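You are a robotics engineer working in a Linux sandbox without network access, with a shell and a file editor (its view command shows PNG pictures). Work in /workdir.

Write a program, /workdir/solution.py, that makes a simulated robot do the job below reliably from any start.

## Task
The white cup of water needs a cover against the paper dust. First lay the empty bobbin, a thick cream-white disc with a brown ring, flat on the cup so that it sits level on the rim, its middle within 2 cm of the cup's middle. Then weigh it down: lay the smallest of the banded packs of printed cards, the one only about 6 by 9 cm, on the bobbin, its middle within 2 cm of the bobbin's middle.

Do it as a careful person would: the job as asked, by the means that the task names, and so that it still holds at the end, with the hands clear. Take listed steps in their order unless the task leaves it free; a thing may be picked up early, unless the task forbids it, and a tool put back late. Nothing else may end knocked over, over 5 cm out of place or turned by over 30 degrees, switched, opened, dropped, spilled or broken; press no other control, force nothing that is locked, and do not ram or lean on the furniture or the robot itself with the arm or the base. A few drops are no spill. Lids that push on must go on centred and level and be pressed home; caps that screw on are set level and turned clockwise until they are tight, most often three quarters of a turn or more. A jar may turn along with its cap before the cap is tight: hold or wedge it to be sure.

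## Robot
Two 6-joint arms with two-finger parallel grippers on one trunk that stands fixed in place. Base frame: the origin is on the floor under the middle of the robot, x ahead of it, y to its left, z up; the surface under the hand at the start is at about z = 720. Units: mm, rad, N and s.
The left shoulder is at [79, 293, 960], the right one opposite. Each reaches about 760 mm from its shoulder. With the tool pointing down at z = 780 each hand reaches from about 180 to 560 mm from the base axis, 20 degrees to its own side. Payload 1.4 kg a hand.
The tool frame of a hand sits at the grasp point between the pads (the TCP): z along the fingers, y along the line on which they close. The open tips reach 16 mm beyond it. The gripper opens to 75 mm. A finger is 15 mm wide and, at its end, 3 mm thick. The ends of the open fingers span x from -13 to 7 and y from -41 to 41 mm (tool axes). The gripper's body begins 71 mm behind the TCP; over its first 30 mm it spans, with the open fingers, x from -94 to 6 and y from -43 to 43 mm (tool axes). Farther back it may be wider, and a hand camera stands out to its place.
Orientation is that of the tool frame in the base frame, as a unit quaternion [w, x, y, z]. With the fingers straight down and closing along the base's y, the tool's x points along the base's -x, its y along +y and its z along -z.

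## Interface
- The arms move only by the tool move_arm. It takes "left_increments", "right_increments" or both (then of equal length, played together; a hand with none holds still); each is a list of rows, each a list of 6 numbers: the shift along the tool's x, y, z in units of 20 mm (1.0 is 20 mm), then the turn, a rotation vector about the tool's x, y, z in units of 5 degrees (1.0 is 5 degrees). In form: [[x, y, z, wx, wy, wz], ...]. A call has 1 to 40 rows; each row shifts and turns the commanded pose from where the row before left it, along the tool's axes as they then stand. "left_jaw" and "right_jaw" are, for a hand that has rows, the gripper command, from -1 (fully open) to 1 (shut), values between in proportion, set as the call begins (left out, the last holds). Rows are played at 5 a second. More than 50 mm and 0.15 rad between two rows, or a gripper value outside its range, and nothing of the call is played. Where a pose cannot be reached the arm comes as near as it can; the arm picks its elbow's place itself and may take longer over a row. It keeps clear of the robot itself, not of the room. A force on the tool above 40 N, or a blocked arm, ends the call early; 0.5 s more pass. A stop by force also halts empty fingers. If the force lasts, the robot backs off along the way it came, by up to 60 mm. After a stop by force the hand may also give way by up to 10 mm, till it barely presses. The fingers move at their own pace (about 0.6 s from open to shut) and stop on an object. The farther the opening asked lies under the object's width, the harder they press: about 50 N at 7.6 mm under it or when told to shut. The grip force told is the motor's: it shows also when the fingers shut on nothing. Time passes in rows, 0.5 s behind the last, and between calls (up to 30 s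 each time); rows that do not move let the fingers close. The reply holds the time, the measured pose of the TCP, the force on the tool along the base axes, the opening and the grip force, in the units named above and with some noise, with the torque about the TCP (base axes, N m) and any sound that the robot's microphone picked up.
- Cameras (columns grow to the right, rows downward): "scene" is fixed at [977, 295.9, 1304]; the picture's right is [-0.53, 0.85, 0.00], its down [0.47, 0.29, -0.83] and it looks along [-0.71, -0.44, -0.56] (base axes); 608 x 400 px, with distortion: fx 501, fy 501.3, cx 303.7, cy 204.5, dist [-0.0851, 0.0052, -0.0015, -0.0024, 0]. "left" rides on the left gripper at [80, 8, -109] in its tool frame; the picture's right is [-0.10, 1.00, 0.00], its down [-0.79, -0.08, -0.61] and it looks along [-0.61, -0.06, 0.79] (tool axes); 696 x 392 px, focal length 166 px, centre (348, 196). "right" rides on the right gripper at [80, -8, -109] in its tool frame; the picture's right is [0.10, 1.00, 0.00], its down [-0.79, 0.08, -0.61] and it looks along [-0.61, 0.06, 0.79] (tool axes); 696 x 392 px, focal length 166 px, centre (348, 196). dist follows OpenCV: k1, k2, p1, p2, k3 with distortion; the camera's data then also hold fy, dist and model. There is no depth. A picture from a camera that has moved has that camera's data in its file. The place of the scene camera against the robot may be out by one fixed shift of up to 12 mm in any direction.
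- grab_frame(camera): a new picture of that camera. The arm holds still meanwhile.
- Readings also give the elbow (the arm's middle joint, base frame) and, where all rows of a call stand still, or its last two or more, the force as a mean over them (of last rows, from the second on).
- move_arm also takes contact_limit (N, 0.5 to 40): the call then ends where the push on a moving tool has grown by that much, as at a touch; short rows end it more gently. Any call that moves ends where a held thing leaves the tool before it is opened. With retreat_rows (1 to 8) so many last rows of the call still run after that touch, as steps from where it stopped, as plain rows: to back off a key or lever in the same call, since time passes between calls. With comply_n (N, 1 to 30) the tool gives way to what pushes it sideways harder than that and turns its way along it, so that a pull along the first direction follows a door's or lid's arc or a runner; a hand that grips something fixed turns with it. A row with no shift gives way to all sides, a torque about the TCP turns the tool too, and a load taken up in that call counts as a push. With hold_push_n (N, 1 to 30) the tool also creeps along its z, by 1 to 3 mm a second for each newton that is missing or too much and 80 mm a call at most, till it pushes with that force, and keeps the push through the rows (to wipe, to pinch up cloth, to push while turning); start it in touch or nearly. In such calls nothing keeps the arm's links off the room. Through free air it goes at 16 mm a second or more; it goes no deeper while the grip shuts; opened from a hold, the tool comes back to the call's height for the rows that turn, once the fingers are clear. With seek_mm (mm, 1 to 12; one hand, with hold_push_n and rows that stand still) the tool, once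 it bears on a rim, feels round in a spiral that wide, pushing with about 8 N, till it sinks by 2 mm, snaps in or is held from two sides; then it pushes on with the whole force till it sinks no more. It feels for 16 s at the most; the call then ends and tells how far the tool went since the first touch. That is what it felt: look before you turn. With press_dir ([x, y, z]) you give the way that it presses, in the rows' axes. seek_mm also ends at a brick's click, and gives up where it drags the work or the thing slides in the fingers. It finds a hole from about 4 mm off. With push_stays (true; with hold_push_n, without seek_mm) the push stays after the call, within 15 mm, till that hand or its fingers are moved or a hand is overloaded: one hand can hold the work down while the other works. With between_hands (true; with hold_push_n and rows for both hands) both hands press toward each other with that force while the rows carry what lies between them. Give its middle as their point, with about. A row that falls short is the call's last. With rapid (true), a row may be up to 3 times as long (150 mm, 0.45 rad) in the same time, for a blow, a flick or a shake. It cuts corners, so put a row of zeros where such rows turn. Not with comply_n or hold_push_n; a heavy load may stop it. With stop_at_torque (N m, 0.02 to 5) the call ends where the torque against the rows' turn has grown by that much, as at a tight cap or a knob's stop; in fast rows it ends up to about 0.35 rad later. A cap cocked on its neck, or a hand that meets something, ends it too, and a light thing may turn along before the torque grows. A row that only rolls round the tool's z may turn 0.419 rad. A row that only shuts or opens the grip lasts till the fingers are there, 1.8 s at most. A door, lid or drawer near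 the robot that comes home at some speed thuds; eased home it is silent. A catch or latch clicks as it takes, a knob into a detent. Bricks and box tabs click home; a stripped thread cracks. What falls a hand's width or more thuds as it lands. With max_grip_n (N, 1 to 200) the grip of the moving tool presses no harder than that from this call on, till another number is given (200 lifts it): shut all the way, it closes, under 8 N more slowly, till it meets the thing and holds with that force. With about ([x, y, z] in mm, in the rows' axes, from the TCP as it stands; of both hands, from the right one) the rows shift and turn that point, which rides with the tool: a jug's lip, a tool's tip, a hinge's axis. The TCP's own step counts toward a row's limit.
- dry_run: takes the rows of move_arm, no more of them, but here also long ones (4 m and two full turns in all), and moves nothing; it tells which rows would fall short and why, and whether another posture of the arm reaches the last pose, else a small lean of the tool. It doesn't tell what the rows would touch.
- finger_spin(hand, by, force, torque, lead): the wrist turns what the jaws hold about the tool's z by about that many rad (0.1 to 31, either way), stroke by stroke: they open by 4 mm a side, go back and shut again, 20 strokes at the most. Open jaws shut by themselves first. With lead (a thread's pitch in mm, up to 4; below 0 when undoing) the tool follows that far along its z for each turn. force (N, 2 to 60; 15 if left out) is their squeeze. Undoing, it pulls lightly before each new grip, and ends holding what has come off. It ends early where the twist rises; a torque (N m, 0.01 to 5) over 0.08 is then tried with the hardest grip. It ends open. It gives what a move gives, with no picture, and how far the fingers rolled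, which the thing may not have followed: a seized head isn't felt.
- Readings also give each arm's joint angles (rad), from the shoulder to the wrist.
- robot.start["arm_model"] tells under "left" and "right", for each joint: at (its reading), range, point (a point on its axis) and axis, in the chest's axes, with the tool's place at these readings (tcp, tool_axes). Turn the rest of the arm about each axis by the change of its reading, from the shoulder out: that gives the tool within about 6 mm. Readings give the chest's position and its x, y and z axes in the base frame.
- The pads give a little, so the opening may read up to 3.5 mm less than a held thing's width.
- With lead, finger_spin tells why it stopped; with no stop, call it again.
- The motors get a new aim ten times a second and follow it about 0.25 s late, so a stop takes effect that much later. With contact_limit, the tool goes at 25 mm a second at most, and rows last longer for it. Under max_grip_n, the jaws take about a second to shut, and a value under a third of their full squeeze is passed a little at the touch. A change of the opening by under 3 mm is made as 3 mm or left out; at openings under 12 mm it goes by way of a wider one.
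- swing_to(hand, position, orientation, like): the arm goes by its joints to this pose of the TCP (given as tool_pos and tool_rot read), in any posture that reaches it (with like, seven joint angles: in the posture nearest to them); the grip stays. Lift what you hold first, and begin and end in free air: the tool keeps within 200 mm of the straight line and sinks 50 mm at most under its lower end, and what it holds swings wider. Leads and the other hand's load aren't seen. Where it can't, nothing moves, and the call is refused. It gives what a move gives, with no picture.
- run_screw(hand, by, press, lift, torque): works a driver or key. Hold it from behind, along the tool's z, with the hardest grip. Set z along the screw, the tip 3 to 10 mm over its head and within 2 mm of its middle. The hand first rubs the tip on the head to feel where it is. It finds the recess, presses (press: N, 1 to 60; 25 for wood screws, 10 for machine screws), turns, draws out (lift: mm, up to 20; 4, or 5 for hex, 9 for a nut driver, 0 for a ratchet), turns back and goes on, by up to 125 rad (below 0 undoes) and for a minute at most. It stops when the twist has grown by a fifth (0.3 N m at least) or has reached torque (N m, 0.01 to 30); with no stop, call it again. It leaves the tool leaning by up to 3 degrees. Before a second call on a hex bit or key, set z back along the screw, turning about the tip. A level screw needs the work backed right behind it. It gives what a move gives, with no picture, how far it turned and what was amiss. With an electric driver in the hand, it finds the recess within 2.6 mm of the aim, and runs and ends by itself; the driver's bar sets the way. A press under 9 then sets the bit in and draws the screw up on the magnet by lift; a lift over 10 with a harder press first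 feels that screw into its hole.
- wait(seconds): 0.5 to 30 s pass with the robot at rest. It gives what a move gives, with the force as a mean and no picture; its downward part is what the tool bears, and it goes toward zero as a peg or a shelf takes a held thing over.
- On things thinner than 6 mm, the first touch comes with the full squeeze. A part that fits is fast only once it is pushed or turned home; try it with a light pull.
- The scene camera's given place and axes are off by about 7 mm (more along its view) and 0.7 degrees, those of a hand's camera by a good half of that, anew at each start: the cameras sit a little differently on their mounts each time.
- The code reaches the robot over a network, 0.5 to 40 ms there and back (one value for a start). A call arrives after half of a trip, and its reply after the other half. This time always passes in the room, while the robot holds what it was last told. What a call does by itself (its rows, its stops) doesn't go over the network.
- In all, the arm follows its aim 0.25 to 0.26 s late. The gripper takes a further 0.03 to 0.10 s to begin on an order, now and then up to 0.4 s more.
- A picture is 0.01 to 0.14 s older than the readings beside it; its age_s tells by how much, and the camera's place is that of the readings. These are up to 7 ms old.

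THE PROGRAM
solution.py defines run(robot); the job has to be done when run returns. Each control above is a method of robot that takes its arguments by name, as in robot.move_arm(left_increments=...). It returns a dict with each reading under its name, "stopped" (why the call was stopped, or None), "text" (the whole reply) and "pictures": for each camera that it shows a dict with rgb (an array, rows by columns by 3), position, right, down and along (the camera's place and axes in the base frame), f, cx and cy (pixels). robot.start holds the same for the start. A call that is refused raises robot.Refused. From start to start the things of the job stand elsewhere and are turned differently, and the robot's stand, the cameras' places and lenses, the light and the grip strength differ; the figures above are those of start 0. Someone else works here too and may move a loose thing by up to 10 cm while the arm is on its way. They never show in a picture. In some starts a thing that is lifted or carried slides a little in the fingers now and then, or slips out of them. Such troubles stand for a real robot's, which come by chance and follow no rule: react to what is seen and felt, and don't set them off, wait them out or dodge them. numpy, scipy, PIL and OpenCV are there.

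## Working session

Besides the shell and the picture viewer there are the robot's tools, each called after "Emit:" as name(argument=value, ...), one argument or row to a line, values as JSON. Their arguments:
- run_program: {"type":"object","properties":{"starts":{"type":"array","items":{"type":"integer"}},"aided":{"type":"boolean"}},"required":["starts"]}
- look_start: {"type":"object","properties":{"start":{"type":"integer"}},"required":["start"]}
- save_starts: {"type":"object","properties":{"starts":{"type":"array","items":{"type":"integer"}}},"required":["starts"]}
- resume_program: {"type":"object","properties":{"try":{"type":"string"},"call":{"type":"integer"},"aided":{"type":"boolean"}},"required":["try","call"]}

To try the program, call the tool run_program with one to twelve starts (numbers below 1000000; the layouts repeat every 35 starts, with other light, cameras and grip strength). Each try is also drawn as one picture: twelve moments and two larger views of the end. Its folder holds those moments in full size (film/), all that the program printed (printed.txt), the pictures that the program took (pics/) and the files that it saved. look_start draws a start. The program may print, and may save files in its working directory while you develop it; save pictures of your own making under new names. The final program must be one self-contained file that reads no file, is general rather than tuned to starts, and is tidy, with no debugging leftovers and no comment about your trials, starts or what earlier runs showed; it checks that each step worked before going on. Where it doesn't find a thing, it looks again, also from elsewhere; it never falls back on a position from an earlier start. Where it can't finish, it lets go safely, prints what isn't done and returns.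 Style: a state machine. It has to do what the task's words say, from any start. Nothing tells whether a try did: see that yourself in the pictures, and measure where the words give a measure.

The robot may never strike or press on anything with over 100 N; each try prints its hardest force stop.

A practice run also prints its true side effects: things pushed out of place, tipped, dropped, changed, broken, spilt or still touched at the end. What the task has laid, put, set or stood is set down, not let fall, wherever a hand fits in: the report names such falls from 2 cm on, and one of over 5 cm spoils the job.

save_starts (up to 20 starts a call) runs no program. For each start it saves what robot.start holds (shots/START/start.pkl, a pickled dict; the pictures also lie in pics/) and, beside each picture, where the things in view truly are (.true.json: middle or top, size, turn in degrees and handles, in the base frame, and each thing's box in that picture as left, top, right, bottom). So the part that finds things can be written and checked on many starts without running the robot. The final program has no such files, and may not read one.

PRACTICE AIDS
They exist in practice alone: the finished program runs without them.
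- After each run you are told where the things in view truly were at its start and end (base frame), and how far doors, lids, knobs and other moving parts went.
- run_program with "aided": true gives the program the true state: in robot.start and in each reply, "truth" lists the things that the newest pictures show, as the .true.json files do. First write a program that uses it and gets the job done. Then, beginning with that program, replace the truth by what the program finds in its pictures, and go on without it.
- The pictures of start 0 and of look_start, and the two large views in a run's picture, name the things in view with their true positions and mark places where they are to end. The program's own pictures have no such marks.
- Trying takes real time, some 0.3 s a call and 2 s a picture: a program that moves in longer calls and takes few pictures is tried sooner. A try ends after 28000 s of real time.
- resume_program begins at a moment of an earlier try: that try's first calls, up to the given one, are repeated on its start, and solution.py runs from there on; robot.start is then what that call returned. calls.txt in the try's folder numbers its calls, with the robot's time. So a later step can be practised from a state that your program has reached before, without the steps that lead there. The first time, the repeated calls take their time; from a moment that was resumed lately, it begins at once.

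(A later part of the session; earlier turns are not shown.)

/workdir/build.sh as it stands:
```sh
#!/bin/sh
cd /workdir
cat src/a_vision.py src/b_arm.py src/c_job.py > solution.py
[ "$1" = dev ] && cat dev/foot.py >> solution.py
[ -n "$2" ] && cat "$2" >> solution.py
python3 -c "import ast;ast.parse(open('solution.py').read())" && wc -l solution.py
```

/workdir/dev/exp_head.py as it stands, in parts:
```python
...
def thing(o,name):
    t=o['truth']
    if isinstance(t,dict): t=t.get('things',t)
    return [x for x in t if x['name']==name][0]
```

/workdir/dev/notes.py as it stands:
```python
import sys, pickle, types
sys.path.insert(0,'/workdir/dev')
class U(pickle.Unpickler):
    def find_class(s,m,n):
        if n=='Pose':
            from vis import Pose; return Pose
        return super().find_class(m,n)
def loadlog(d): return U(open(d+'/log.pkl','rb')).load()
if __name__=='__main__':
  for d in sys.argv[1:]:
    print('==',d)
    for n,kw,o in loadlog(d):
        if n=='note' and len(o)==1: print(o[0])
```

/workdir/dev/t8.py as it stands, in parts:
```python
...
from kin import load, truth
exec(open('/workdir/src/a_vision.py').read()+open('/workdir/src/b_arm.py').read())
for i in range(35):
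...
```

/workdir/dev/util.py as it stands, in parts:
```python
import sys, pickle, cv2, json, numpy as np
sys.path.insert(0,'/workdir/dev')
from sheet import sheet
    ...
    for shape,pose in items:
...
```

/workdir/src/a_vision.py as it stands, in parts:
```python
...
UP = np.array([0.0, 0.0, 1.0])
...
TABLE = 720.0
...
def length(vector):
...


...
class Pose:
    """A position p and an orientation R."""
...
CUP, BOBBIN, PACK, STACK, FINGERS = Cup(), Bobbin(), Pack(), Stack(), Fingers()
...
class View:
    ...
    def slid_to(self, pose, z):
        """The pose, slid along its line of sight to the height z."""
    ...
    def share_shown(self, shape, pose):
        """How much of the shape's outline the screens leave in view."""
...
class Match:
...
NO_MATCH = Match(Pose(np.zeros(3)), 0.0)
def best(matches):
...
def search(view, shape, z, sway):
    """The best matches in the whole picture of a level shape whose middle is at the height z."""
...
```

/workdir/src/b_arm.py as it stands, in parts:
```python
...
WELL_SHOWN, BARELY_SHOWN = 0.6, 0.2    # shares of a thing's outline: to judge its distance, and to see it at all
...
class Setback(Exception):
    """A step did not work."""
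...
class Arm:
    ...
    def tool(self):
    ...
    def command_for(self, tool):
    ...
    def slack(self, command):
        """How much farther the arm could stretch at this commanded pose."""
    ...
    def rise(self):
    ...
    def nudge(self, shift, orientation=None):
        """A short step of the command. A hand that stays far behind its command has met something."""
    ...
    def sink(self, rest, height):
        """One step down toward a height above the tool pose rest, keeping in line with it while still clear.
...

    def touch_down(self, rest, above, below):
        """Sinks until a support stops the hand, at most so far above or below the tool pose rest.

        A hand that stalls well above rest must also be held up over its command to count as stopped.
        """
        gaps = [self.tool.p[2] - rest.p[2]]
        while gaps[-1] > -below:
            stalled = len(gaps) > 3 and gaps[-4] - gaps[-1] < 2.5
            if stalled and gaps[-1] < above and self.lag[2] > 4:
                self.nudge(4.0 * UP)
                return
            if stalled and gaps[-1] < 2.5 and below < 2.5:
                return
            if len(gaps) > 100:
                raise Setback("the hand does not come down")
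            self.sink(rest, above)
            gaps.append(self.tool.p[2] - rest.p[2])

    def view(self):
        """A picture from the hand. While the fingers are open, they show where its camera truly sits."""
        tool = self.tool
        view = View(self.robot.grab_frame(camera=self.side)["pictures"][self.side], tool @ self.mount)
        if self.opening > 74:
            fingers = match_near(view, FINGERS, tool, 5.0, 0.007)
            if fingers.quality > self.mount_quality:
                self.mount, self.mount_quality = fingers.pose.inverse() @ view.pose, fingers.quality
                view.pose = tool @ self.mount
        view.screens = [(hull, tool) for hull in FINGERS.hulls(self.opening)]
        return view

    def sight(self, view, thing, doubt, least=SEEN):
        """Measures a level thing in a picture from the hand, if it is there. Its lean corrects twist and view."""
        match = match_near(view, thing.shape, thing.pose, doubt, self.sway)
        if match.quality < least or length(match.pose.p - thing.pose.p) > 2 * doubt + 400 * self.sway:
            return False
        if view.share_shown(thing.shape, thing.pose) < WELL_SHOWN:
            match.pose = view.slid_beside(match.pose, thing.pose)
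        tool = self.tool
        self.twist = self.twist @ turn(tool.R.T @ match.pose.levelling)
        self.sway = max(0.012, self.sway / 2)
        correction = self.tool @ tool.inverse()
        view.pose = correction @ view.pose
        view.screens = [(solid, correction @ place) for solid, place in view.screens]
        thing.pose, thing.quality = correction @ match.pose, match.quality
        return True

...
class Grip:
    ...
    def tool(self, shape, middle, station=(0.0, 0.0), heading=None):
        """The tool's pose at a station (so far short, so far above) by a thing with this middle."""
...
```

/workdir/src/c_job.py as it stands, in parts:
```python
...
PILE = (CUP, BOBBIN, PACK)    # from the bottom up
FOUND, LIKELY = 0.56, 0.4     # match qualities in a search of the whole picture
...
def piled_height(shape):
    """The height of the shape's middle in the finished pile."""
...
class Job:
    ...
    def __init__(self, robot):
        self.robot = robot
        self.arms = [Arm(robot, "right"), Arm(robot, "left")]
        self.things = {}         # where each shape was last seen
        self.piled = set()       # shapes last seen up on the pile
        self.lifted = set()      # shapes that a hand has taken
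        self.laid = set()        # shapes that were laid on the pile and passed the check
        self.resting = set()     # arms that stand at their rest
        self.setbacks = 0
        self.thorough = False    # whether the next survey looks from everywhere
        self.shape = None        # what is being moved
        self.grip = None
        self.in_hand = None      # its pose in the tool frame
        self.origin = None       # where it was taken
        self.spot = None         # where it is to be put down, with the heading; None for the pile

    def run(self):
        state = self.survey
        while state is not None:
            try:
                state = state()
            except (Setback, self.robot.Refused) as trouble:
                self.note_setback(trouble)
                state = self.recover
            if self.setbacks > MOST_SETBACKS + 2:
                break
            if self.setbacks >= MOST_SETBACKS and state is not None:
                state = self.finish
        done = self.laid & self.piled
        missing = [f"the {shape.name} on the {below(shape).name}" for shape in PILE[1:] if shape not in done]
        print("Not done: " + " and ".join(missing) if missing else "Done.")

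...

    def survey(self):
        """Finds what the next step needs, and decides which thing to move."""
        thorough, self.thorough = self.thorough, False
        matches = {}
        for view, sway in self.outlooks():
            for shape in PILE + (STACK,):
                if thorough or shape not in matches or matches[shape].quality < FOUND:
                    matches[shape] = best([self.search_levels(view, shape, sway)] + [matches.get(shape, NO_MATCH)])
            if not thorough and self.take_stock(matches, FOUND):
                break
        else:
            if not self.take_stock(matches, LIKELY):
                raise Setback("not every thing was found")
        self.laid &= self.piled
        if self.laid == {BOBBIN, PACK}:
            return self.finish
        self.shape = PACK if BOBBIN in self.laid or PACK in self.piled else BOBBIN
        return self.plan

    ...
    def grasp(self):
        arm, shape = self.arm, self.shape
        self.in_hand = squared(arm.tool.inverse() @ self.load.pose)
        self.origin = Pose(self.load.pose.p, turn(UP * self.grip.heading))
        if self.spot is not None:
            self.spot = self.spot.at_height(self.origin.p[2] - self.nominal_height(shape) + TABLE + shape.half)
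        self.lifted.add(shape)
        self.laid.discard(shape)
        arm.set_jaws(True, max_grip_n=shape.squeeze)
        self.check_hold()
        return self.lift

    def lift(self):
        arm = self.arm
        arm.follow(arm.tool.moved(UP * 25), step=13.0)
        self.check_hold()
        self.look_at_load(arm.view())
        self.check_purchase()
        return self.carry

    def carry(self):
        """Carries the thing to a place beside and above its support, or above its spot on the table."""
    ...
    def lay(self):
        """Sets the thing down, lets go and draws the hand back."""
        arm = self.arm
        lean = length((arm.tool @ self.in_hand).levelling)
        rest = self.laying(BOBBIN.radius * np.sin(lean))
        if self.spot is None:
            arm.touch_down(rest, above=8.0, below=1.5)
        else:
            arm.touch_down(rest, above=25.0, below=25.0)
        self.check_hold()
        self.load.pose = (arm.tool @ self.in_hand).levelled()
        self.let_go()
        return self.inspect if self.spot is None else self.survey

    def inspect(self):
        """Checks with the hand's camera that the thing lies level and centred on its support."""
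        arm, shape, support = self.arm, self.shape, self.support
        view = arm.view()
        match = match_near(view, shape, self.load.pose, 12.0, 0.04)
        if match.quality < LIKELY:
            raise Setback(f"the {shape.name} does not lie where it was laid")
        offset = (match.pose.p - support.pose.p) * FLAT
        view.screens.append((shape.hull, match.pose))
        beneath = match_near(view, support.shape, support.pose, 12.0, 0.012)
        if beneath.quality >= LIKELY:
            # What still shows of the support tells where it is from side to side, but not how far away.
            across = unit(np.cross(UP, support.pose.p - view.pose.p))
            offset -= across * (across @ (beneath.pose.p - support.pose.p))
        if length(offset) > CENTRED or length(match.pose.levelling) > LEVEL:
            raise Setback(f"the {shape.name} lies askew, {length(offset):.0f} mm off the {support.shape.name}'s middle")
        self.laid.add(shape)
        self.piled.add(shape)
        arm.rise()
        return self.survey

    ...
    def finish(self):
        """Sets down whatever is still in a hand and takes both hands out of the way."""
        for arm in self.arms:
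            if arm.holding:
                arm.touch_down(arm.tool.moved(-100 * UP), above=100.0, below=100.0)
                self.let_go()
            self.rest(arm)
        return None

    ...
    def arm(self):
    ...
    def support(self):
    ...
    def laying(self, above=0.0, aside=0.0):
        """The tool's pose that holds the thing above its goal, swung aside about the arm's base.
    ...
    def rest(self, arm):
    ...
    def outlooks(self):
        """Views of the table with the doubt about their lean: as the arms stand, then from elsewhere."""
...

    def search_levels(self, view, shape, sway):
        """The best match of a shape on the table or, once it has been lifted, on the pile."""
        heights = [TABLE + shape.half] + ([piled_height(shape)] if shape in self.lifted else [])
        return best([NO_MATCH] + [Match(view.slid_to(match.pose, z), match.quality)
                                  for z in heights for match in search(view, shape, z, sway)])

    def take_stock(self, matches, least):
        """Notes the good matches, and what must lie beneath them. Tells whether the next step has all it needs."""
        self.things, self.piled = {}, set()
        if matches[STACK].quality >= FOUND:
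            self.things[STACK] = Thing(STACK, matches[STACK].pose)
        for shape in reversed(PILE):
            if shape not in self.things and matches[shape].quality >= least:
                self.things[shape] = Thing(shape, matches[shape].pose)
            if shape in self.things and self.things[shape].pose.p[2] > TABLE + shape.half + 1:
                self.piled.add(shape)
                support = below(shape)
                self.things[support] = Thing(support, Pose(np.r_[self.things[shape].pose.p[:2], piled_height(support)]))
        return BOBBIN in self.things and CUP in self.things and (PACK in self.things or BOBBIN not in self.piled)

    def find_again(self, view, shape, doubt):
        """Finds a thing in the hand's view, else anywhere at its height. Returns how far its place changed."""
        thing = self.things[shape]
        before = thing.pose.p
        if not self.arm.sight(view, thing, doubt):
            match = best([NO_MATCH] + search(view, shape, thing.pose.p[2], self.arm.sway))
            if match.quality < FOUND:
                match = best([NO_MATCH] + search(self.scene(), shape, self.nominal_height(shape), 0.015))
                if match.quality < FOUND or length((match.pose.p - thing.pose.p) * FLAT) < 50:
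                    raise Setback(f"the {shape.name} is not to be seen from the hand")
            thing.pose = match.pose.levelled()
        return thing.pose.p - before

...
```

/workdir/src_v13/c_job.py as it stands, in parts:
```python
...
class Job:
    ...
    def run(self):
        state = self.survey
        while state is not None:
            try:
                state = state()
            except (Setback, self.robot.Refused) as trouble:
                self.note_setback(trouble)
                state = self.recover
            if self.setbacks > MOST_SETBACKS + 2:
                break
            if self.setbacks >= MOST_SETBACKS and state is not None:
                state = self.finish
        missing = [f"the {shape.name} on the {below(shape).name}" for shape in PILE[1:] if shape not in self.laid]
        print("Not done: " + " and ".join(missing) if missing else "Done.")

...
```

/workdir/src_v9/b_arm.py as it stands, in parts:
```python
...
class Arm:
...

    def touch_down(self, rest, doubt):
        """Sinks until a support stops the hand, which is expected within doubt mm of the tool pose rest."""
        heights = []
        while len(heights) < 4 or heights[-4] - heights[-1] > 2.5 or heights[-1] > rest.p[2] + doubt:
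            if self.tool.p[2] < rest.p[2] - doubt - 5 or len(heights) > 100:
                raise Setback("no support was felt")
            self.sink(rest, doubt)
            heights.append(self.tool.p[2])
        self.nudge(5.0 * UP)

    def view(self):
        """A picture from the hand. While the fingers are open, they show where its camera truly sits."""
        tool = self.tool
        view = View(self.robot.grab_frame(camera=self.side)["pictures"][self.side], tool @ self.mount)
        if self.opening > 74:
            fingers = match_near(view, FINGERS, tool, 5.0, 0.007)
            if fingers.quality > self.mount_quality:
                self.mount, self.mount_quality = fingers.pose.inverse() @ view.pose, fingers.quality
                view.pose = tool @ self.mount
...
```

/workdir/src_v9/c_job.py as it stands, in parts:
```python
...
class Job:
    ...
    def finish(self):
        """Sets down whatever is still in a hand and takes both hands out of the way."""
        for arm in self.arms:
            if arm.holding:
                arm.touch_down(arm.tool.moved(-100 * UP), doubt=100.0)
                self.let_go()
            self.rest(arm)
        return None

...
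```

```bash
cd /workdir; python3 - <<'E'
p='src/b_arm.py'; s=open(p).read()
old=s[s.index('    def touch_down('):s.index('    def view(self):')]
new='''    def touch_down(self, rest, doubt):
        """Sinks until a support stops the hand, which it should within doubt of the tool pose rest.

        Friction also stalls the hand for some steps, but pressing on makes it creep and drag the support.
        So the nearer the hand is to the lowest that it may have to go, the fewer stalls count as a stop.
        """
        stalls = 0
        for _ in range(120):
            height = self.tool.p[2]
            if height - rest.p[2] + doubt < 2.0 * stalls or stalls > 5:
                if stalls > 2:
                    self.nudge(4.0 * UP)
                return
            self.sink(rest, max(doubt, 8.0))
            stalls = stalls + 1 if height - self.tool.p[2] < 1.25 else 0
        raise Setback("the hand does not come down")

'''
s=s.replace(old,new); open(p,'w').write(s)
p='src/c_job.py'; s=open(p).read()
s=s.replace('''        rest = self.laying(BOBBIN.radius * np.sin(lean))
        if self.spot is None:
            arm.touch_down(rest, above=8.0, below=1.5)
        else:
            arm.touch_down(rest, above=25.0, below=25.0)
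''','''        arm.touch_down(self.laying(BOBBIN.radius * np.sin(lean)), doubt=1.5 if self.spot is None else 25.0)
''')
s=s.replace("above=100.0, below=100.0)","doubt=100.0)")
open(p,'w').write(s)
E
cd dev; python3 t21.py 017 v | cut -c1-120 | head -12; python3 notes.py ../runs/017_start32 2>/dev/null | cut -c1-150 | tac | awk '{print} /# aim/{exit}' | tac | head -10; python3 show.py ../runs/017_start32 3 23 24 25; python3 notes.py ../runs/017_start3 2>/dev/null | cut -c1-130 | awk '/!! noted/{n++} n>=1{print; k++} k>50{exit}' | grep -v "search \(stack\|cup\|pack\)"
```

```text
017_start11  1.00   2.7 | 0.82   0.2 | 0.36  -4.5 | 0.30  -3.5 rng [ -2.6  -0.2   2.9] lat [ -3.5  -0.2   1.7]
017_start2   1.00   3.8 | 1.00   1.8 | 0.78   3.8 | 0.52   4.6 rng [  2.8  -0.4   5.6] lat [  2.6  -0.4   5.2]
017_start21  1.00   1.6 | 0.89   0.8 | 0.37  -3.5 | 0.32  -3.1 rng [ -1.0   0.8   2.2] lat [ -2.8   0.8  -0.3]
017_start22  1.00  -2.6 | 0.75   0.1 | 0.34  -8.1 | 0.26  -6.9 rng [  2.5  -0.2  -2.9] lat [  1.9  -0.2  -3.6]
017_start24  1.00  -4.2 | 1.00   1.2 | 0.64   1.5 | 0.42   2.6 rng [  1.6  -0.1  -0.6] lat [  1.6  -0.1  -0.5]
017_start29  1.00   3.5 | 0.95   0.3 | 0.47  -0.2 | 0.30  -5.3 rng [  0.1   1.2   0.3] lat [ -0.7   1.1  -1.0]
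017_start3   1.00   1.9 | 0.90   0.6 | 0.39  -6.5 | 0.32  -4.8 rng [ -0.6  -1.0  -1.0] lat [ -1.8  -0.9  -2.7]
017_start32  1.00  -6.1 | 0.49  -0.3 | 0.35  -9.5 | 0.29  -8.8 rng [ -9.9   0.5   6.1] lat [-10.0   0.5   6.0]
017_start34  1.00   1.5 | 1.00  -0.5 | 0.68  -1.4 | 0.42  -3.2 rng [ -2.1   0.4   0.4] lat [ -2.6   0.4  -0.5]
('bobbin', 0, 'fit') 36 mean [  0.2  -1.9   0.8] sd [  3.4   2.0   1.6] along [ -6.1   3.8] share 1.00-1.00
('bobbin', 1, 'fit') 36 mean [  0.5  -0.8  -0.4] sd [  0.7   0.6   1.0] along [ -0.5   1.8] share 0.49-1.00
('bobbin', 2, 'fit') 9 mean [ -3.2   0.0   2.7] sd [  4.2   0.5   2.8] along [ -9.5   3.8] share 0.34-0.78
# aim call 92
  -- picture 23 right call 93 E[ 520 -144  808] t0 W[ 518 -144  758] t0 S[473 -53 881] t2
     fit pack q0.76 [473.4 -48.8 887.1] d [ 0.1  0.1 -0. ] lean [ 0.9 -1.6] held
     in hand [1.4 0.1 8.6] pitch 32.8 open 59.4 40.7
     fit bobbin q0.78 [ 514.2 -141.6  817.6] d [-0.6 -6.6  3.8] lean [ 0.3 -1.2] doubt 35.0
  -- picture 24 right call 95 E[ 520 -144  808] t0 W[ 518 -144  758] t0 S[ 510 -145  882] t2
     fit pack q0.75 [ 511.9 -141.5  885.9] d [0.  0.1 0. ] lean [-0.2 -0.4] held
     in hand [1.3 0.2 8.6] pitch 32.7 open 59.4 41.0
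     fit bobbin q0.80 [ 522.4 -142.2  813.3] d [ 6.6 -1.1 -4.7] lean [-0.5  4.1] doubt 15.0
  -- picture 25 right call 100 E[ 520 -144  808] t0 W[ 518 -144  758] t0 S[ 512 -150  866] t3
!! noted the bobbin is no longer where it was
# recover call 12
# survey call 16
  -- picture 4 scene call 17 E[ 279 -279  733] t0 W[ 666 -229  758] t0 S[488 -39 735] t0
     search bobbin z733 q0.85 [ 283.  -275.9  733.8]
# plan call 17
   grip bobbin right h66 t40.5 o0 cost 4.6 spot None twist [-0.8 -2.   0.6] mount q0.82
# approach call 17
  -- picture 5 right call 20 E[ 279 -279  733] t0 W[ 666 -229  758] t0 S[488 -39 735] t0
     fit bobbin q0.88 [ 275.8 -281.   729.9] d [-7.5 -5.5 -3.1] lean [ 0.7 -0.9] doubt 35.0
   grip bobbin right h80 t40.5 o0 cost 5.1 spot None twist [-0.3 -3.1  0.3] mount q0.82
# reach_in call 20
  -- picture 6 right call 22 E[ 279 -279  733] t0 W[ 666 -229  758] t0 S[488 -39 735] t0
     fit bobbin q0.76 [ 275.2 -276.4  729.9] d [-3.   2.7 -0.6] lean [-1.7 -0.5] doubt 12.0
   follow 3 miss [0.6 0.4 1.1] lag [ 1.4 -3.4  1. ] slack 307
  -- picture 7 right call 26 E[ 279 -279  733] t0 W[ 666 -229  758] t0 S[488 -39 735] t0
     fit bobbin q0.66 [ 275.9 -278.   729.2] d [-0.1  0.5  0.4] lean [ 0.3 -0.1] doubt 6.0
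   follow 3 miss [ 0.4 -0.3  1. ] lag [ 1.4 -4.2  1.1] slack 312
  -- picture 8 right call 30 E[ 279 -279  733] t0 W[ 666 -229  758] t0 S[488 -39 735] t0
     fit bobbin q0.58 [ 276.  -277.6  729. ] d [ 0.1  0.3 -0.5] lean [ 0.1 -0.1] doubt 6.0
   follow 3 miss [ 0.4 -0.5  0.6] lag [ 0.9 -3.4  0.6] slack 318
  -- picture 9 right call 34 E[ 279 -279  733] t0 W[ 666 -229  758] t0 S[488 -39 735] t0
     fit bobbin q0.61 [ 277.5 -278.2  729.1] d [ 1.4 -0.6 -0. ] lean [0.5 0.3] doubt 6.0
   follow 3 miss [ 0.7 -0.6  0.4] lag [ 1.5 -4.2  0.6] slack 324
  -- picture 10 right call 38 E[ 279 -279  733] t0 W[ 666 -229  758] t0 S[488 -39 735] t0
     fit bobbin q0.60 [ 278.7 -278.5  729.3] d [ 1.3 -0.4  0.1] lean [0.1 0.6] doubt 6.0
# grasp call 38
# lift call 39
   follow 3 miss [-0.7 -0.3 -1.2] lag [-2.6 -1.2 -1.5] slack 319
  -- picture 11 right call 43 E[ 277 -277  759] t0 W[ 666 -229  758] t0 S[488 -39 735] t0
     fit bobbin q0.57 [ 276.9 -277.5  755.5] d [-0.1  0.2  0.1] lean [-0.5 -0.3] held
     in hand [5.8 0.2 4.8] pitch 40.6 open 68.4 9.0
# carry call 43
# aim call 45
  -- picture 12 right call 46 E[ 667 -333  864] t3 W[ 666 -229  758] t0 S[488 -39 735] t0
     fit bobbin q0.57 [ 669.1 -329.4  864.6] d [0.2 0.1 0.1] lean [-0.2  0.9] held
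     in hand [5.7 0.3 4.8] pitch 40.2 open 68.4 9.4
     fit cup q0.73 [ 672.8 -227.7  750.2] d [ 7.8  3.9 -4.8] lean [2.6 1.3] doubt 35.0
  -- picture 13 right call 50 E[ 666 -227  849] t2 W[ 666 -229  758] t0 S[488 -39 735] t0
     fit bobbin q0.59 [ 667.7 -221.8  851.3] d [-0.1 -0.  -0.3] lean [ 0.2 -1.5] held
     in hand [5.9 0.3 5.1] pitch 41.0 open 68.4 9.1
     fit cup q0.75 [ 667.9 -223.6  759.4] d [-2.1 -1.4  4.4] lean [-0.4 -0.1] doubt 15.0
  -- picture 14 right call 53 E[ 666 -225  831] t1 W[ 666 -229  758] t0 S[488 -39 735] t0
     fit bobbin q0.61 [ 667.6 -222.9  832.4] d [-0.3 -0.1  0.1] lean [ 0.1 -0.2] held
     in hand [6.  0.2 4.8] pitch 40.9 open 68.4 8.7
     fit cup q0.65 [ 668.1 -227.   759.5] d [-0.1 -2.6  0.2] lean [0.  0.1] doubt 6.0
  -- picture 15 right call 60 E[ 664 -229  815] t0 W[ 666 -229  758] t0 S[488 -39 735] t0
     fit bobbin q0.64 [ 666.3 -227.   816.7] d [-0.1 -0.   0.1] lean [-0.2  0.6] held
```

View /workdir/view/m.png

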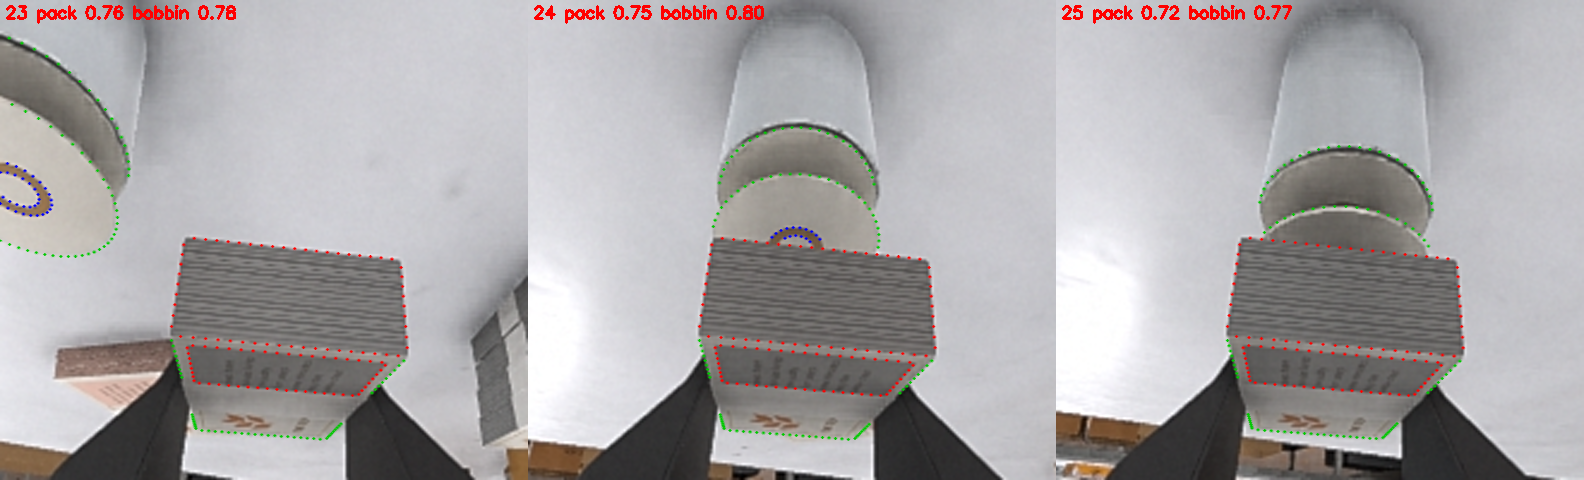

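```bash
cd /workdir; python3 - <<'E'
p='src/b_arm.py'; s=open(p).read()
s=s.replace('''        if view.share_shown(thing.shape, thing.pose) < WELL_SHOWN:
''','''        if doubt < 8 and view.share_shown(thing.shape, thing.pose) < WELL_SHOWN:
''')
s=s.replace('''        """Measures a level thing in a picture from the hand, if it is there. Its lean corrects twist and view."""
''','''        """Measures a level thing in a picture from the hand, if it is there. Its lean corrects twist and view.

        A half hidden thing does not tell its distance well, so a close earlier measure of that is kept.
        """
''')
open(p,'w').write(s)
E
./build.sh dev; awk '{if(NR>1 && $2-p>6) print $0, "+" $2-p; p=$2}' runs/017_start3/calls.txt; python3 dev/notes.py runs/017_start3 | tail -1
```

```text
1341 solution.py
2 8.2 s move_arm +8.1
3 16.7 s move_arm +8.5
4 24.8 s move_arm +8.1
18 62.1 s move_arm +8.9
45 114.2 s move_arm +8.6
71 166.2 s move_arm +12.9
74 195.3 s move_arm +25.4
94 233.7 s move_arm +6.1
122 292.4 s move_arm +17
124 307.7 s move_arm +15.3
126 340.8 s move_arm +33
128 377.0 s move_arm +36.2
129 384.3 s move_arm +7.3
131 416.4 s move_arm +32
133 452.2 s move_arm +35.7
cpu 177
```

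```bash
cd /workdir/dev; python3 notes.py ../runs/017_start3 | tail -48 | cut -c1-120; python3 show.py ../runs/017_start3 2 $(python3 notes.py ../runs/017_start3 | grep "picture.*scene" | tail -2 | awk '{print $3}')
```

```text
# lay call 107
   lower (gap,lag,fz) 7.5/-9.7/-0 7.8/-6.9/-1 6.2/-6.0/1 4.8/-4.9/0 1.2/-6.0/-0 1.6/-3.1/0 1.6/-0.6/1 0.6/0.9/2
   lower miss [-2.   0.2 -0.6] slack 53
# inspect call 118
  -- picture 27 right call 119 E[ 669 -229  808] t0 W[ 666 -229  758] t0 S[ 668 -231  836] t0
     fit pack q0.63 [ 666.  -227.8  834.6] d [-1.5 -0.7 -5.1] lean [ 0.9 -3.1] doubt 12.0
     fit bobbin q0.87 [ 656.7 -227.3  813.7] d [-8.8 -0.3  2.8] lean [ 0. -0.] doubt 12.0
# survey call 120
  -- picture 28 scene call 121 E[ 669 -229  808] t0 W[ 666 -229  758] t0 S[ 668 -231  836] t0
     search cup z758 q0.41 [ 661.4 -232.   764.2]
     search bobbin z733 q0.22 [838.7 -75.1 732.5]
     search bobbin z808 q0.23 [ 762.7 -236.   806.5]
     search pack z735 q0.40 [ 787.  -162.9  738.3]
     search pack z836 q0.55 [ 673.3 -228.4  835.1]
     search stack z780 q0.32 [450.2 461.4 776. ]
  -- picture 29 scene call 123 E[ 669 -229  808] t0 W[ 666 -229  758] t0 S[ 668 -231  836] t0
     search cup z758 q0.28 [550.5 193.6 757.7]
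     search bobbin z733 q0.23 [558.7 307.1 730.9]
     search bobbin z808 q0.19 [378.1  -0.2 804. ]
     search pack z735 q0.37 [491.  188.4 743.8]
     search pack z836 q0.43 [423.4  86.8 827.2]
     search stack z780 q0.70 [455.2 122.7 780.4]
  -- picture 30 right call 125 E[ 669 -229  808] t0 W[ 666 -229  758] t0 S[ 668 -231  836] t0
     search cup z758 q0.50 [ 721.3 -237.8  755.4]
     search bobbin z733 q0.26 [ 766.1 -232.   733.4]
     search bobbin z808 q0.32 [ 634.5 -227.3  812.7]
     search pack z735 q0.43 [ 772.2 -248.1  731.5]
     search pack z836 q0.54 [ 595.  -165.3  835.9]
  -- picture 31 right call 127 E[ 669 -229  808] t0 W[ 666 -229  758] t0 S[ 668 -231  836] t0
     search cup z758 q0.41 [ 646.7 -234.8  760.8]
     search bobbin z733 q0.26 [ 854.4 -205.8  735.7]
     search bobbin z808 q0.30 [ 684.7 -157.9  812.4]
     search pack z735 q0.45 [ 773.8 -109.5  737.2]
     search pack z836 q0.48 [959.9  79.8 838.1]
  -- picture 32 left call 130 E[ 669 -229  808] t0 W[ 666 -229  758] t0 S[ 668 -231  836] t0
     search cup z758 q0.44 [ 577.5 -114.9  754.7]
     search bobbin z733 q0.31 [ 644.6 -233.8  735.8]
     search bobbin z808 q0.32 [738.8 -69.2 804.5]
     search pack z735 q0.42 [514.5 -10.3 738. ]
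     search pack z836 q0.13 [514.4 -47.3 838.7]
  -- picture 33 left call 132 E[ 669 -229  808] t0 W[ 666 -229  758] t0 S[ 668 -231  836] t0
     search cup z758 q0.58 [ 674.5 -236.8  758.9]
     search bobbin z733 q0.32 [589.1  19.5 727.9]
     search bobbin z808 q0.27 [ 678.  -241.6  808.3]
     search pack z735 q0.49 [ 808.7 -105.1  738.1]
     search pack z836 q0.59 [682.9  24.6 837. ]
# finish call 132
cpu 177
```

View /workdir/view/m.png

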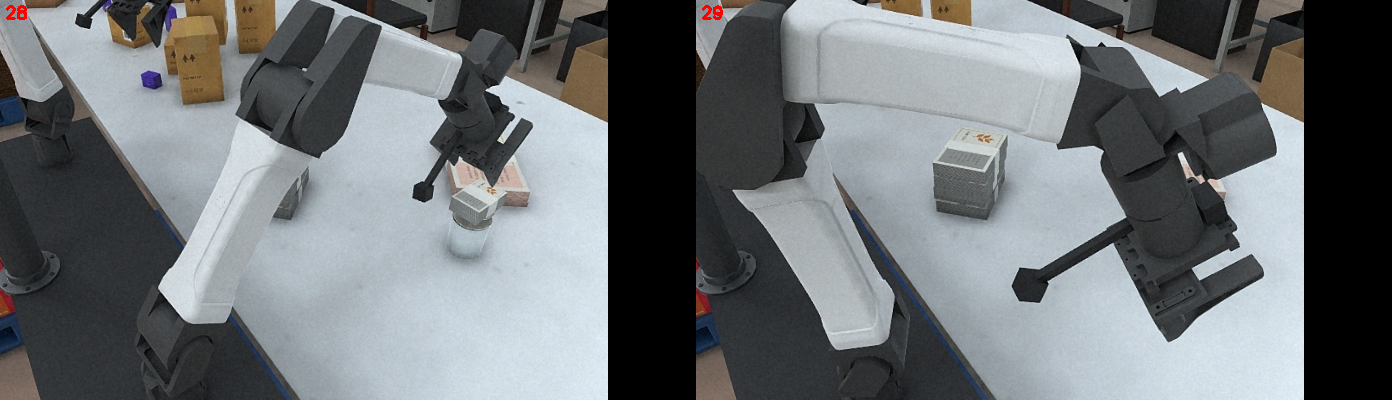

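```bash
cd /workdir; python3 - <<'E'
p='src/c_job.py'; s=open(p).read()
def rep(a,b):
    global s
    assert s.count(a)==1,(s.count(a),a)
    s=s.replace(a,b)
rep('''        self.lifted = set()      # shapes that a hand has taken
''','''        self.brought = {}        # where on the pile a hand has brought a shape
''')
old=s[s.index('    def survey(self):'):s.index('            if not thorough and self.take_stock')]
rep(old,'''    def survey(self):
        """Finds what the next step needs, and decides which thing to move.

        What was laid and checked counts as found on the pile, unless a picture shows it better.
        """
        thorough, self.thorough = self.thorough, False
        matches = {shape: Match(self.brought[shape], FOUND) if shape in self.laid else NO_MATCH
                   for shape in PILE + (STACK,)}
        for number, (view, sway) in enumerate(self.outlooks()):
            for shape, match in matches.items():
                if thorough or number == 0 or match.quality < FOUND:
                    matches[shape] = best([match] + self.search_levels(view, shape, sway))
''')
rep('''        self.lifted.add(shape)
''','')
rep('''            return self.carry
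        if arm.slack(arm.command_for(self.laying())) < -8:''','''            return self.carry
        self.brought[self.shape] = Pose(self.goal).at_height(piled_height(self.shape))
        if arm.slack(arm.command_for(self.laying())) < -8:''')
rep('''        if match.quality < LIKELY:
            raise Setback(f"the {shape.name} does not lie where it was laid")
''','''        if match.quality < LIKELY:
            self.laid.clear()
            raise Setback(f"the {shape.name} does not lie where it was laid")
''')
rep('''        self.piled.add(shape)
        arm.rise()''','''        arm.rise()''')
rep('''        done = self.laid & self.piled
''','')
rep("if shape not in done]","if shape not in self.laid]")
old=s[s.index('    def search_levels('):s.index('    def take_stock(')]
rep(old,'''    def search_levels(self, view, shape, sway):
        """The matches of a shape on the table and, once it has been brought there, on the pile."""
        def at_height(z):
            return [Match(view.slid_to(match.pose, z), match.quality) for match in search(view, shape, z, sway)]

        matches = at_height(TABLE + shape.half)
        if shape in self.brought:
            site = self.brought[shape].p
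            matches += [match for match in at_height(site[2]) if length(match.pose.p - site) < 70]
        return matches

''')
rep('''                    raise Setback(f"the {shape.name} is not to be seen from the hand")''','''                    self.laid.discard(shape)
                    raise Setback(f"the {shape.name} is not to be seen from the hand")''')
open(p,'w').write(s)
E
grep -n "lifted\|NO_MATCH" src/*.py; ./build.sh dev; awk 'length>120{print FILENAME": "FNR}' src/*.py
```

```text
src/a_vision.py:385:NO_MATCH = Match(Pose(np.zeros(3)), 0.0)
src/c_job.py:82:        matches = {shape: Match(self.brought[shape], FOUND) if shape in self.laid else NO_MATCH
src/c_job.py:400:            match = best([NO_MATCH] + search(view, shape, thing.pose.p[2], self.arm.sway))
src/c_job.py:402:                match = best([NO_MATCH] + search(self.scene(), shape, self.nominal_height(shape), 0.015))
src/c_job.py:416:        match = best([NO_MATCH] + [match_near(view, STACK, guess, 30.0, self.arm.sway) for guess in guesses])
1350 solution.py
```

Emit:
run_program(
  starts=[103,104,111,122,132,110,128,125,115,113,100,101],
  aided=true,
)

```text
start 103: the program ran to its end; ended at 264 s after 118 calls; force stops 0; side effects: none; picture: runs/018_start103/film.png
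truly, at the start (base frame, mm): empty bobbin middle [337.0, -125.0, 733.0], turned -97.0 degrees; wetting cup middle [517.0, -130.0, 758.0], turned -119.0 degrees; small banded card pack middle [413.0, 135.0, 735.0], turned -138.0 degrees; banded card pack middle [451.0, 296.0, 825.0], turned -142.0 degrees; banded card pack middle [450.0, 296.0, 795.0], turned -141.0 degrees; banded card pack middle [449.0, 300.0, 765.0], turned -140.0 degrees; banded card pack middle [448.0, 295.0, 735.0], turned -139.0 degrees
truly, at the end (base frame, mm): empty bobbin middle [522.0, -129.0, 808.0], turned -133.0 degrees; wetting cup middle [517.0, -130.0, 758.0], turned -119.0 degrees; small banded card pack middle [519.0, -129.0, 836.0], turned -164.0 degrees; banded card pack middle [451.0, 296.0, 825.0], turned -142.0 degrees; banded card pack middle [450.0, 296.0, 795.0], turned -141.0 degrees; banded card pack middle [449.0, 300.0, 765.0], turned -140.0 degrees; banded card pack middle [448.0, 295.0, 735.0], turned -139.0 degrees; small upright carton middle [530.0, 630.0, 820.0], turned -110.0 degrees; low sample box middle [420.0, 750.0, 740.0], turned -63.0 degrees
Setback: the bobbin is no longer where it was.
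Done.

start 104: the program ran to its end; ended at 220 s after 105 calls; force stops 0; side effects: none; picture: runs/018_start104/film.png
truly, at the start (base frame, mm): empty bobbin middle [362.0, -88.0, 733.0], turned 22.0 degrees; wetting cup middle [621.0, -65.0, 758.0], turned 91.0 degrees; small banded card pack middle [514.0, -27.0, 735.0], turned -138.0 degrees; banded card pack middle [501.0, 133.0, 825.0], turned -142.0 degrees; banded card pack middle [500.0, 133.0, 795.0], turned -141.0 degrees; banded card pack middle [499.0, 137.0, 765.0], turned -140.0 degrees; banded card pack middle [498.0, 132.0, 735.0], turned -139.0 degrees
truly, at the end (base frame, mm): empty bobbin middle [620.0, -65.0, 808.0], turned 9.0 degrees; wetting cup middle [621.0, -65.0, 758.0], turned 91.0 degrees; small banded card pack middle [619.0, -66.0, 836.0], turned -157.0 degrees; small upright carton middle [580.0, 680.0, 820.0], turned -110.0 degrees; banded card pack middle [501.0, 133.0, 825.0], turned -142.0 degrees; banded card pack middle [500.0, 133.0, 795.0], turned -141.0 degrees; banded card pack middle [499.0, 137.0, 765.0], turned -140.0 degrees
Done.

start 111: the program ran to its end; ended at 229 s after 109 calls; force stops 0; side effects: none; picture: runs/018_start111/film.png
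truly, at the start (base frame, mm): empty bobbin middle [392.0, -147.0, 733.0], turned 43.0 degrees; wetting cup middle [572.0, -185.0, 758.0], turned -41.0 degrees; small banded card pack middle [530.0, 55.0, 735.0], turned -138.0 degrees; banded card pack middle [416.0, 218.0, 825.0], turned -142.0 degrees; banded card pack middle [415.0, 218.0, 795.0], turned -141.0 degrees; banded card pack middle [414.0, 222.0, 765.0], turned -140.0 degrees; banded card pack middle [413.0, 217.0, 735.0], turned -139.0 degrees
truly, at the end (base frame, mm): empty bobbin middle [575.0, -185.0, 808.0], turned 30.0 degrees; wetting cup middle [572.0, -185.0, 758.0], turned -41.0 degrees; small banded card pack middle [574.0, -186.0, 836.0], turned -167.0 degrees; banded card pack middle [416.0, 218.0, 825.0], turned -142.0 degrees; banded card pack middle [415.0, 218.0, 795.0], turned -141.0 degrees; banded card pack middle [414.0, 222.0, 765.0], turned -140.0 degrees; banded card pack middle [413.0, 217.0, 735.0], turned -139.0 degrees; small upright carton middle [630.0, 680.0, 820.0], turned -110.0 degrees
Done.

start 122: the program ran to its end; ended at 216 s after 102 calls; force stops 0; side effects: none; picture: runs/018_start122/film.png
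truly, at the start (base frame, mm): empty bobbin middle [408.0, 5.0, 733.0], turned 41.0 degrees; wetting cup middle [610.0, 146.0, 758.0], turned -90.0 degrees; small banded card pack middle [479.0, 276.0, 735.0], turned -138.0 degrees; banded card pack middle [502.0, 444.0, 825.0], turned -142.0 degrees; banded card pack middle [500.0, 444.0, 795.0], turned -141.0 degrees; banded card pack middle [499.0, 448.0, 765.0], turned -140.0 degrees; banded card pack middle [498.0, 443.0, 735.0], turned -139.0 degrees
truly, at the end (base frame, mm): empty bobbin middle [614.0, 144.0, 808.0], turned 66.0 degrees; wetting cup middle [610.0, 146.0, 758.0], turned -90.0 degrees; small banded card pack middle [613.0, 145.0, 836.0], turned 161.0 degrees; banded card pack middle [502.0, 444.0, 825.0], turned -142.0 degrees; banded card pack middle [500.0, 444.0, 795.0], turned -141.0 degrees; banded card pack middle [499.0, 448.0, 765.0], turned -140.0 degrees; banded card pack middle [498.0, 443.0, 735.0], turned -139.0 degrees; small upright carton middle [580.0, 730.0, 820.0], turned -110.0 degrees
Done.

start 132: the program ran to its end; ended at 221 s after 103 calls; force stops 0; side effects: none; picture: runs/018_start132/film.png
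truly, at the start (base frame, mm): empty bobbin middle [440.0, 130.0, 733.0], turned -90.0 degrees; wetting cup middle [610.0, 160.0, 758.0], turned -90.0 degrees; small banded card pack middle [547.0, 300.0, 735.0], turned -138.0 degrees; banded card pack middle [502.0, 458.0, 825.0], turned -142.0 degrees; banded card pack middle [500.0, 458.0, 795.0], turned -141.0 degrees; banded card pack middle [499.0, 462.0, 765.0], turned -140.0 degrees; banded card pack middle [498.0, 457.0, 735.0], turned -139.0 degrees
truly, at the end (base frame, mm): empty bobbin middle [606.0, 161.0, 808.0], turned -80.0 degrees; wetting cup middle [610.0, 160.0, 758.0], turned -90.0 degrees; small banded card pack middle [607.0, 160.0, 836.0], turned 166.0 degrees; banded card pack middle [502.0, 458.0, 825.0], turned -142.0 degrees; banded card pack middle [500.0, 458.0, 795.0], turned -141.0 degrees; banded card pack middle [499.0, 462.0, 765.0], turned -140.0 degrees; banded card pack middle [498.0, 457.0, 735.0], turned -139.0 degrees; small upright carton middle [580.0, 730.0, 820.0], turned -110.0 degrees
Done.

start 110: the program ran to its end; ended at 306 s after 129 calls; force stops 0; side effects: none; picture: runs/018_start110/film.png
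truly, at the start (base frame, mm): empty bobbin middle [471.0, -72.0, 733.0], turned 99.0 degrees; wetting cup middle [715.0, -75.0, 758.0], turned -172.0 degrees; small banded card pack middle [589.0, 108.0, 735.0], turned -138.0 degrees; banded card pack middle [501.0, 280.0, 825.0], turned -142.0 degrees; banded card pack middle [500.0, 280.0, 795.0], turned -141.0 degrees; banded card pack middle [499.0, 284.0, 765.0], turned -140.0 degrees; banded card pack middle [498.0, 279.0, 735.0], turned -139.0 degrees
truly, at the end (base frame, mm): empty bobbin middle [719.0, -73.0, 808.0], turned 92.0 degrees; wetting cup middle [715.0, -75.0, 758.0], turned -172.0 degrees; small banded card pack middle [720.0, -74.0, 836.0], turned -161.0 degrees; banded card pack middle [501.0, 280.0, 825.0], turned -142.0 degrees; banded card pack middle [500.0, 280.0, 795.0], turned -141.0 degrees; banded card pack middle [499.0, 284.0, 765.0], turned -140.0 degrees; banded card pack middle [498.0, 279.0, 735.0], turned -139.0 degrees; small upright carton middle [580.0, 680.0, 820.0], turned -110.0 degrees
Setback: stopped in row 8 (right hand): the held thing left the tool; the commanded pose is now the measured one.
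Done.

start 128: the program ran to its end; ended at 244 s after 108 calls; force stops 0; side effects: none; picture: runs/018_start128/film.png
truly, at the start (base frame, mm): empty bobbin middle [464.0, -151.0, 733.0], turned -143.0 degrees; wetting cup middle [667.0, -145.0, 758.0], turned 159.0 degrees; small banded card pack middle [548.0, 9.0, 735.0], turned -138.0 degrees; banded card pack middle [593.0, 168.0, 825.0], turned -142.0 degrees; banded card pack middle [592.0, 168.0, 795.0], turned -141.0 degrees; banded card pack middle [591.0, 172.0, 765.0], turned -140.0 degrees; banded card pack middle [590.0, 167.0, 735.0], turned -139.0 degrees
truly, at the end (base frame, mm): empty bobbin middle [668.0, -143.0, 808.0], turned -141.0 degrees; wetting cup middle [667.0, -145.0, 758.0], turned 159.0 degrees; small banded card pack middle [670.0, -143.0, 836.0], turned -164.0 degrees; small upright carton middle [530.0, 630.0, 820.0], turned -110.0 degrees; low sample box middle [420.0, 750.0, 740.0], turned -63.0 degrees; banded card pack middle [593.0, 168.0, 825.0], turned -142.0 degrees; banded card pack middle [592.0, 168.0, 795.0], turned -141.0 degrees
Setback: the bobbin is no longer where it was.
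Done.

start 125: the program ran to its end; ended at 264 s after 115 calls; force stops 0; side effects: none; picture: runs/018_start125/film.png
truly, at the start (base frame, mm): empty bobbin middle [459.0, -129.0, 733.0], turned 70.0 degrees; wetting cup middle [610.0, -95.0, 758.0], turned 61.0 degrees; small banded card pack middle [547.0, 130.0, 735.0], turned -138.0 degrees; banded card pack middle [551.0, 292.0, 825.0], turned -142.0 degrees; banded card pack middle [550.0, 292.0, 795.0], turned -141.0 degrees; banded card pack middle [549.0, 296.0, 765.0], turned -140.0 degrees; banded card pack middle [548.0, 291.0, 735.0], turned -139.0 degrees
truly, at the end (base frame, mm): empty bobbin middle [609.0, -97.0, 808.0], turned 68.0 degrees; wetting cup middle [610.0, -95.0, 758.0], turned 62.0 degrees; small banded card pack middle [610.0, -98.0, 836.0], turned 146.0 degrees; banded card pack middle [551.0, 292.0, 825.0], turned -142.0 degrees; banded card pack middle [550.0, 292.0, 795.0], turned -141.0 degrees; banded card pack middle [549.0, 296.0, 765.0], turned -140.0 degrees; banded card pack middle [548.0, 291.0, 735.0], turned -139.0 degrees; small upright carton middle [630.0, 680.0, 820.0], turned -110.0 degrees
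Setback: the pack is no longer where it was.
Done.

start 115: the program ran to its end; ended at 242 s after 104 calls; force stops 0; side effects: none; picture: runs/018_start115/film.png
truly, at the start (base frame, mm): empty bobbin middle [306.0, -110.0, 733.0], turned -90.0 degrees; wetting cup middle [419.0, -80.0, 758.0], turned 14.0 degrees; small banded card pack middle [367.0, 54.0, 735.0], turned -138.0 degrees; banded card pack middle [367.0, 218.0, 825.0], turned -142.0 degrees; banded card pack middle [366.0, 218.0, 795.0], turned -141.0 degrees; banded card pack middle [365.0, 222.0, 765.0], turned -140.0 degrees; banded card pack middle [364.0, 217.0, 735.0], turned -139.0 degrees
truly, at the end (base frame, mm): empty bobbin middle [415.0, -76.0, 808.0], turned -79.0 degrees; wetting cup middle [419.0, -80.0, 758.0], turned 14.0 degrees; small banded card pack middle [418.0, -74.0, 836.0], turned -149.0 degrees; banded card pack middle [367.0, 218.0, 825.0], turned -142.0 degrees; banded card pack middle [366.0, 218.0, 795.0], turned -141.0 degrees; banded card pack middle [365.0, 222.0, 765.0], turned -140.0 degrees; banded card pack middle [364.0, 217.0, 735.0], turned -139.0 degrees
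Done.

start 113: the program ran to its end; ended at 243 s after 111 calls; force stops 0; side effects: none; picture: runs/018_start113/film.png
truly, at the start (base frame, mm): empty bobbin middle [436.0, -76.0, 733.0], turned -37.0 degrees; wetting cup middle [652.0, -215.0, 758.0], turned -132.0 degrees; small banded card pack middle [586.0, 59.0, 735.0], turned -138.0 degrees; banded card pack middle [546.0, 218.0, 825.0], turned -142.0 degrees; banded card pack middle [545.0, 218.0, 795.0], turned -141.0 degrees; banded card pack middle [544.0, 222.0, 765.0], turned -140.0 degrees; banded card pack middle [543.0, 217.0, 735.0], turned -139.0 degrees
truly, at the end (base frame, mm): empty bobbin middle [654.0, -214.0, 808.0], turned -60.0 degrees; wetting cup middle [652.0, -215.0, 758.0], turned -132.0 degrees; small banded card pack middle [657.0, -214.0, 836.0], turned -174.0 degrees; banded card pack middle [546.0, 218.0, 825.0], turned -142.0 degrees; banded card pack middle [545.0, 218.0, 795.0], turned -141.0 degrees; small upright carton middle [580.0, 680.0, 820.0], turned -110.0 degrees; banded card pack middle [544.0, 222.0, 765.0], turned -140.0 degrees; banded card pack middle [543.0, 217.0, 735.0], turned -139.0 degrees
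Done.

start 100: the program ran to its end; ended at 229 s after 104 calls; force stops 0; side effects: none; picture: runs/018_start100/film.png
truly, at the start (base frame, mm): empty bobbin middle [509.0, -138.0, 733.0], turned -59.0 degrees; wetting cup middle [678.0, -147.0, 758.0], turned 48.0 degrees; small banded card pack middle [649.0, 98.0, 735.0], turned -138.0 degrees; banded card pack middle [604.0, 268.0, 825.0], turned -142.0 degrees; banded card pack middle [603.0, 268.0, 795.0], turned -141.0 degrees; banded card pack middle [602.0, 272.0, 765.0], turned -140.0 degrees; banded card pack middle [601.0, 267.0, 735.0], turned -139.0 degrees
truly, at the end (base frame, mm): empty bobbin middle [684.0, -146.0, 808.0], turned -65.0 degrees; wetting cup middle [678.0, -147.0, 758.0], turned 48.0 degrees; small banded card pack middle [685.0, -144.0, 836.0], turned -165.0 degrees; banded card pack middle [604.0, 268.0, 825.0], turned -142.0 degrees; banded card pack middle [603.0, 268.0, 795.0], turned -141.0 degrees; banded card pack middle [602.0, 272.0, 765.0], turned -140.0 degrees; banded card pack middle [601.0, 267.0, 735.0], turned -139.0 degrees
Done.

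start 101: the program ran to its end; ended at 248 s after 104 calls; force stops 0; side effects: none; picture: runs/018_start101/film.png
truly, at the start (base frame, mm): empty bobbin middle [347.0, -45.0, 733.0], turned -98.0 degrees; wetting cup middle [560.0, 86.0, 758.0], turned -90.0 degrees; small banded card pack middle [448.0, 213.0, 735.0], turned -138.0 degrees; banded card pack middle [452.0, 384.0, 825.0], turned -142.0 degrees; banded card pack middle [450.0, 384.0, 795.0], turned -141.0 degrees; banded card pack middle [449.0, 388.0, 765.0], turned -140.0 degrees; banded card pack middle [448.0, 383.0, 735.0], turned -139.0 degrees
truly, at the end (base frame, mm): empty bobbin middle [562.0, 83.0, 808.0], turned -70.0 degrees; wetting cup middle [560.0, 86.0, 758.0], turned -89.0 degrees; small banded card pack middle [565.0, 81.0, 836.0], turned 160.0 degrees; banded card pack middle [452.0, 384.0, 825.0], turned -142.0 degrees; banded card pack middle [450.0, 384.0, 795.0], turned -141.0 degrees; banded card pack middle [449.0, 388.0, 765.0], turned -140.0 degrees; banded card pack middle [448.0, 383.0, 735.0], turned -139.0 degrees; small upright carton middle [530.0, 680.0, 820.0], turned -110.0 degrees
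Done.
```

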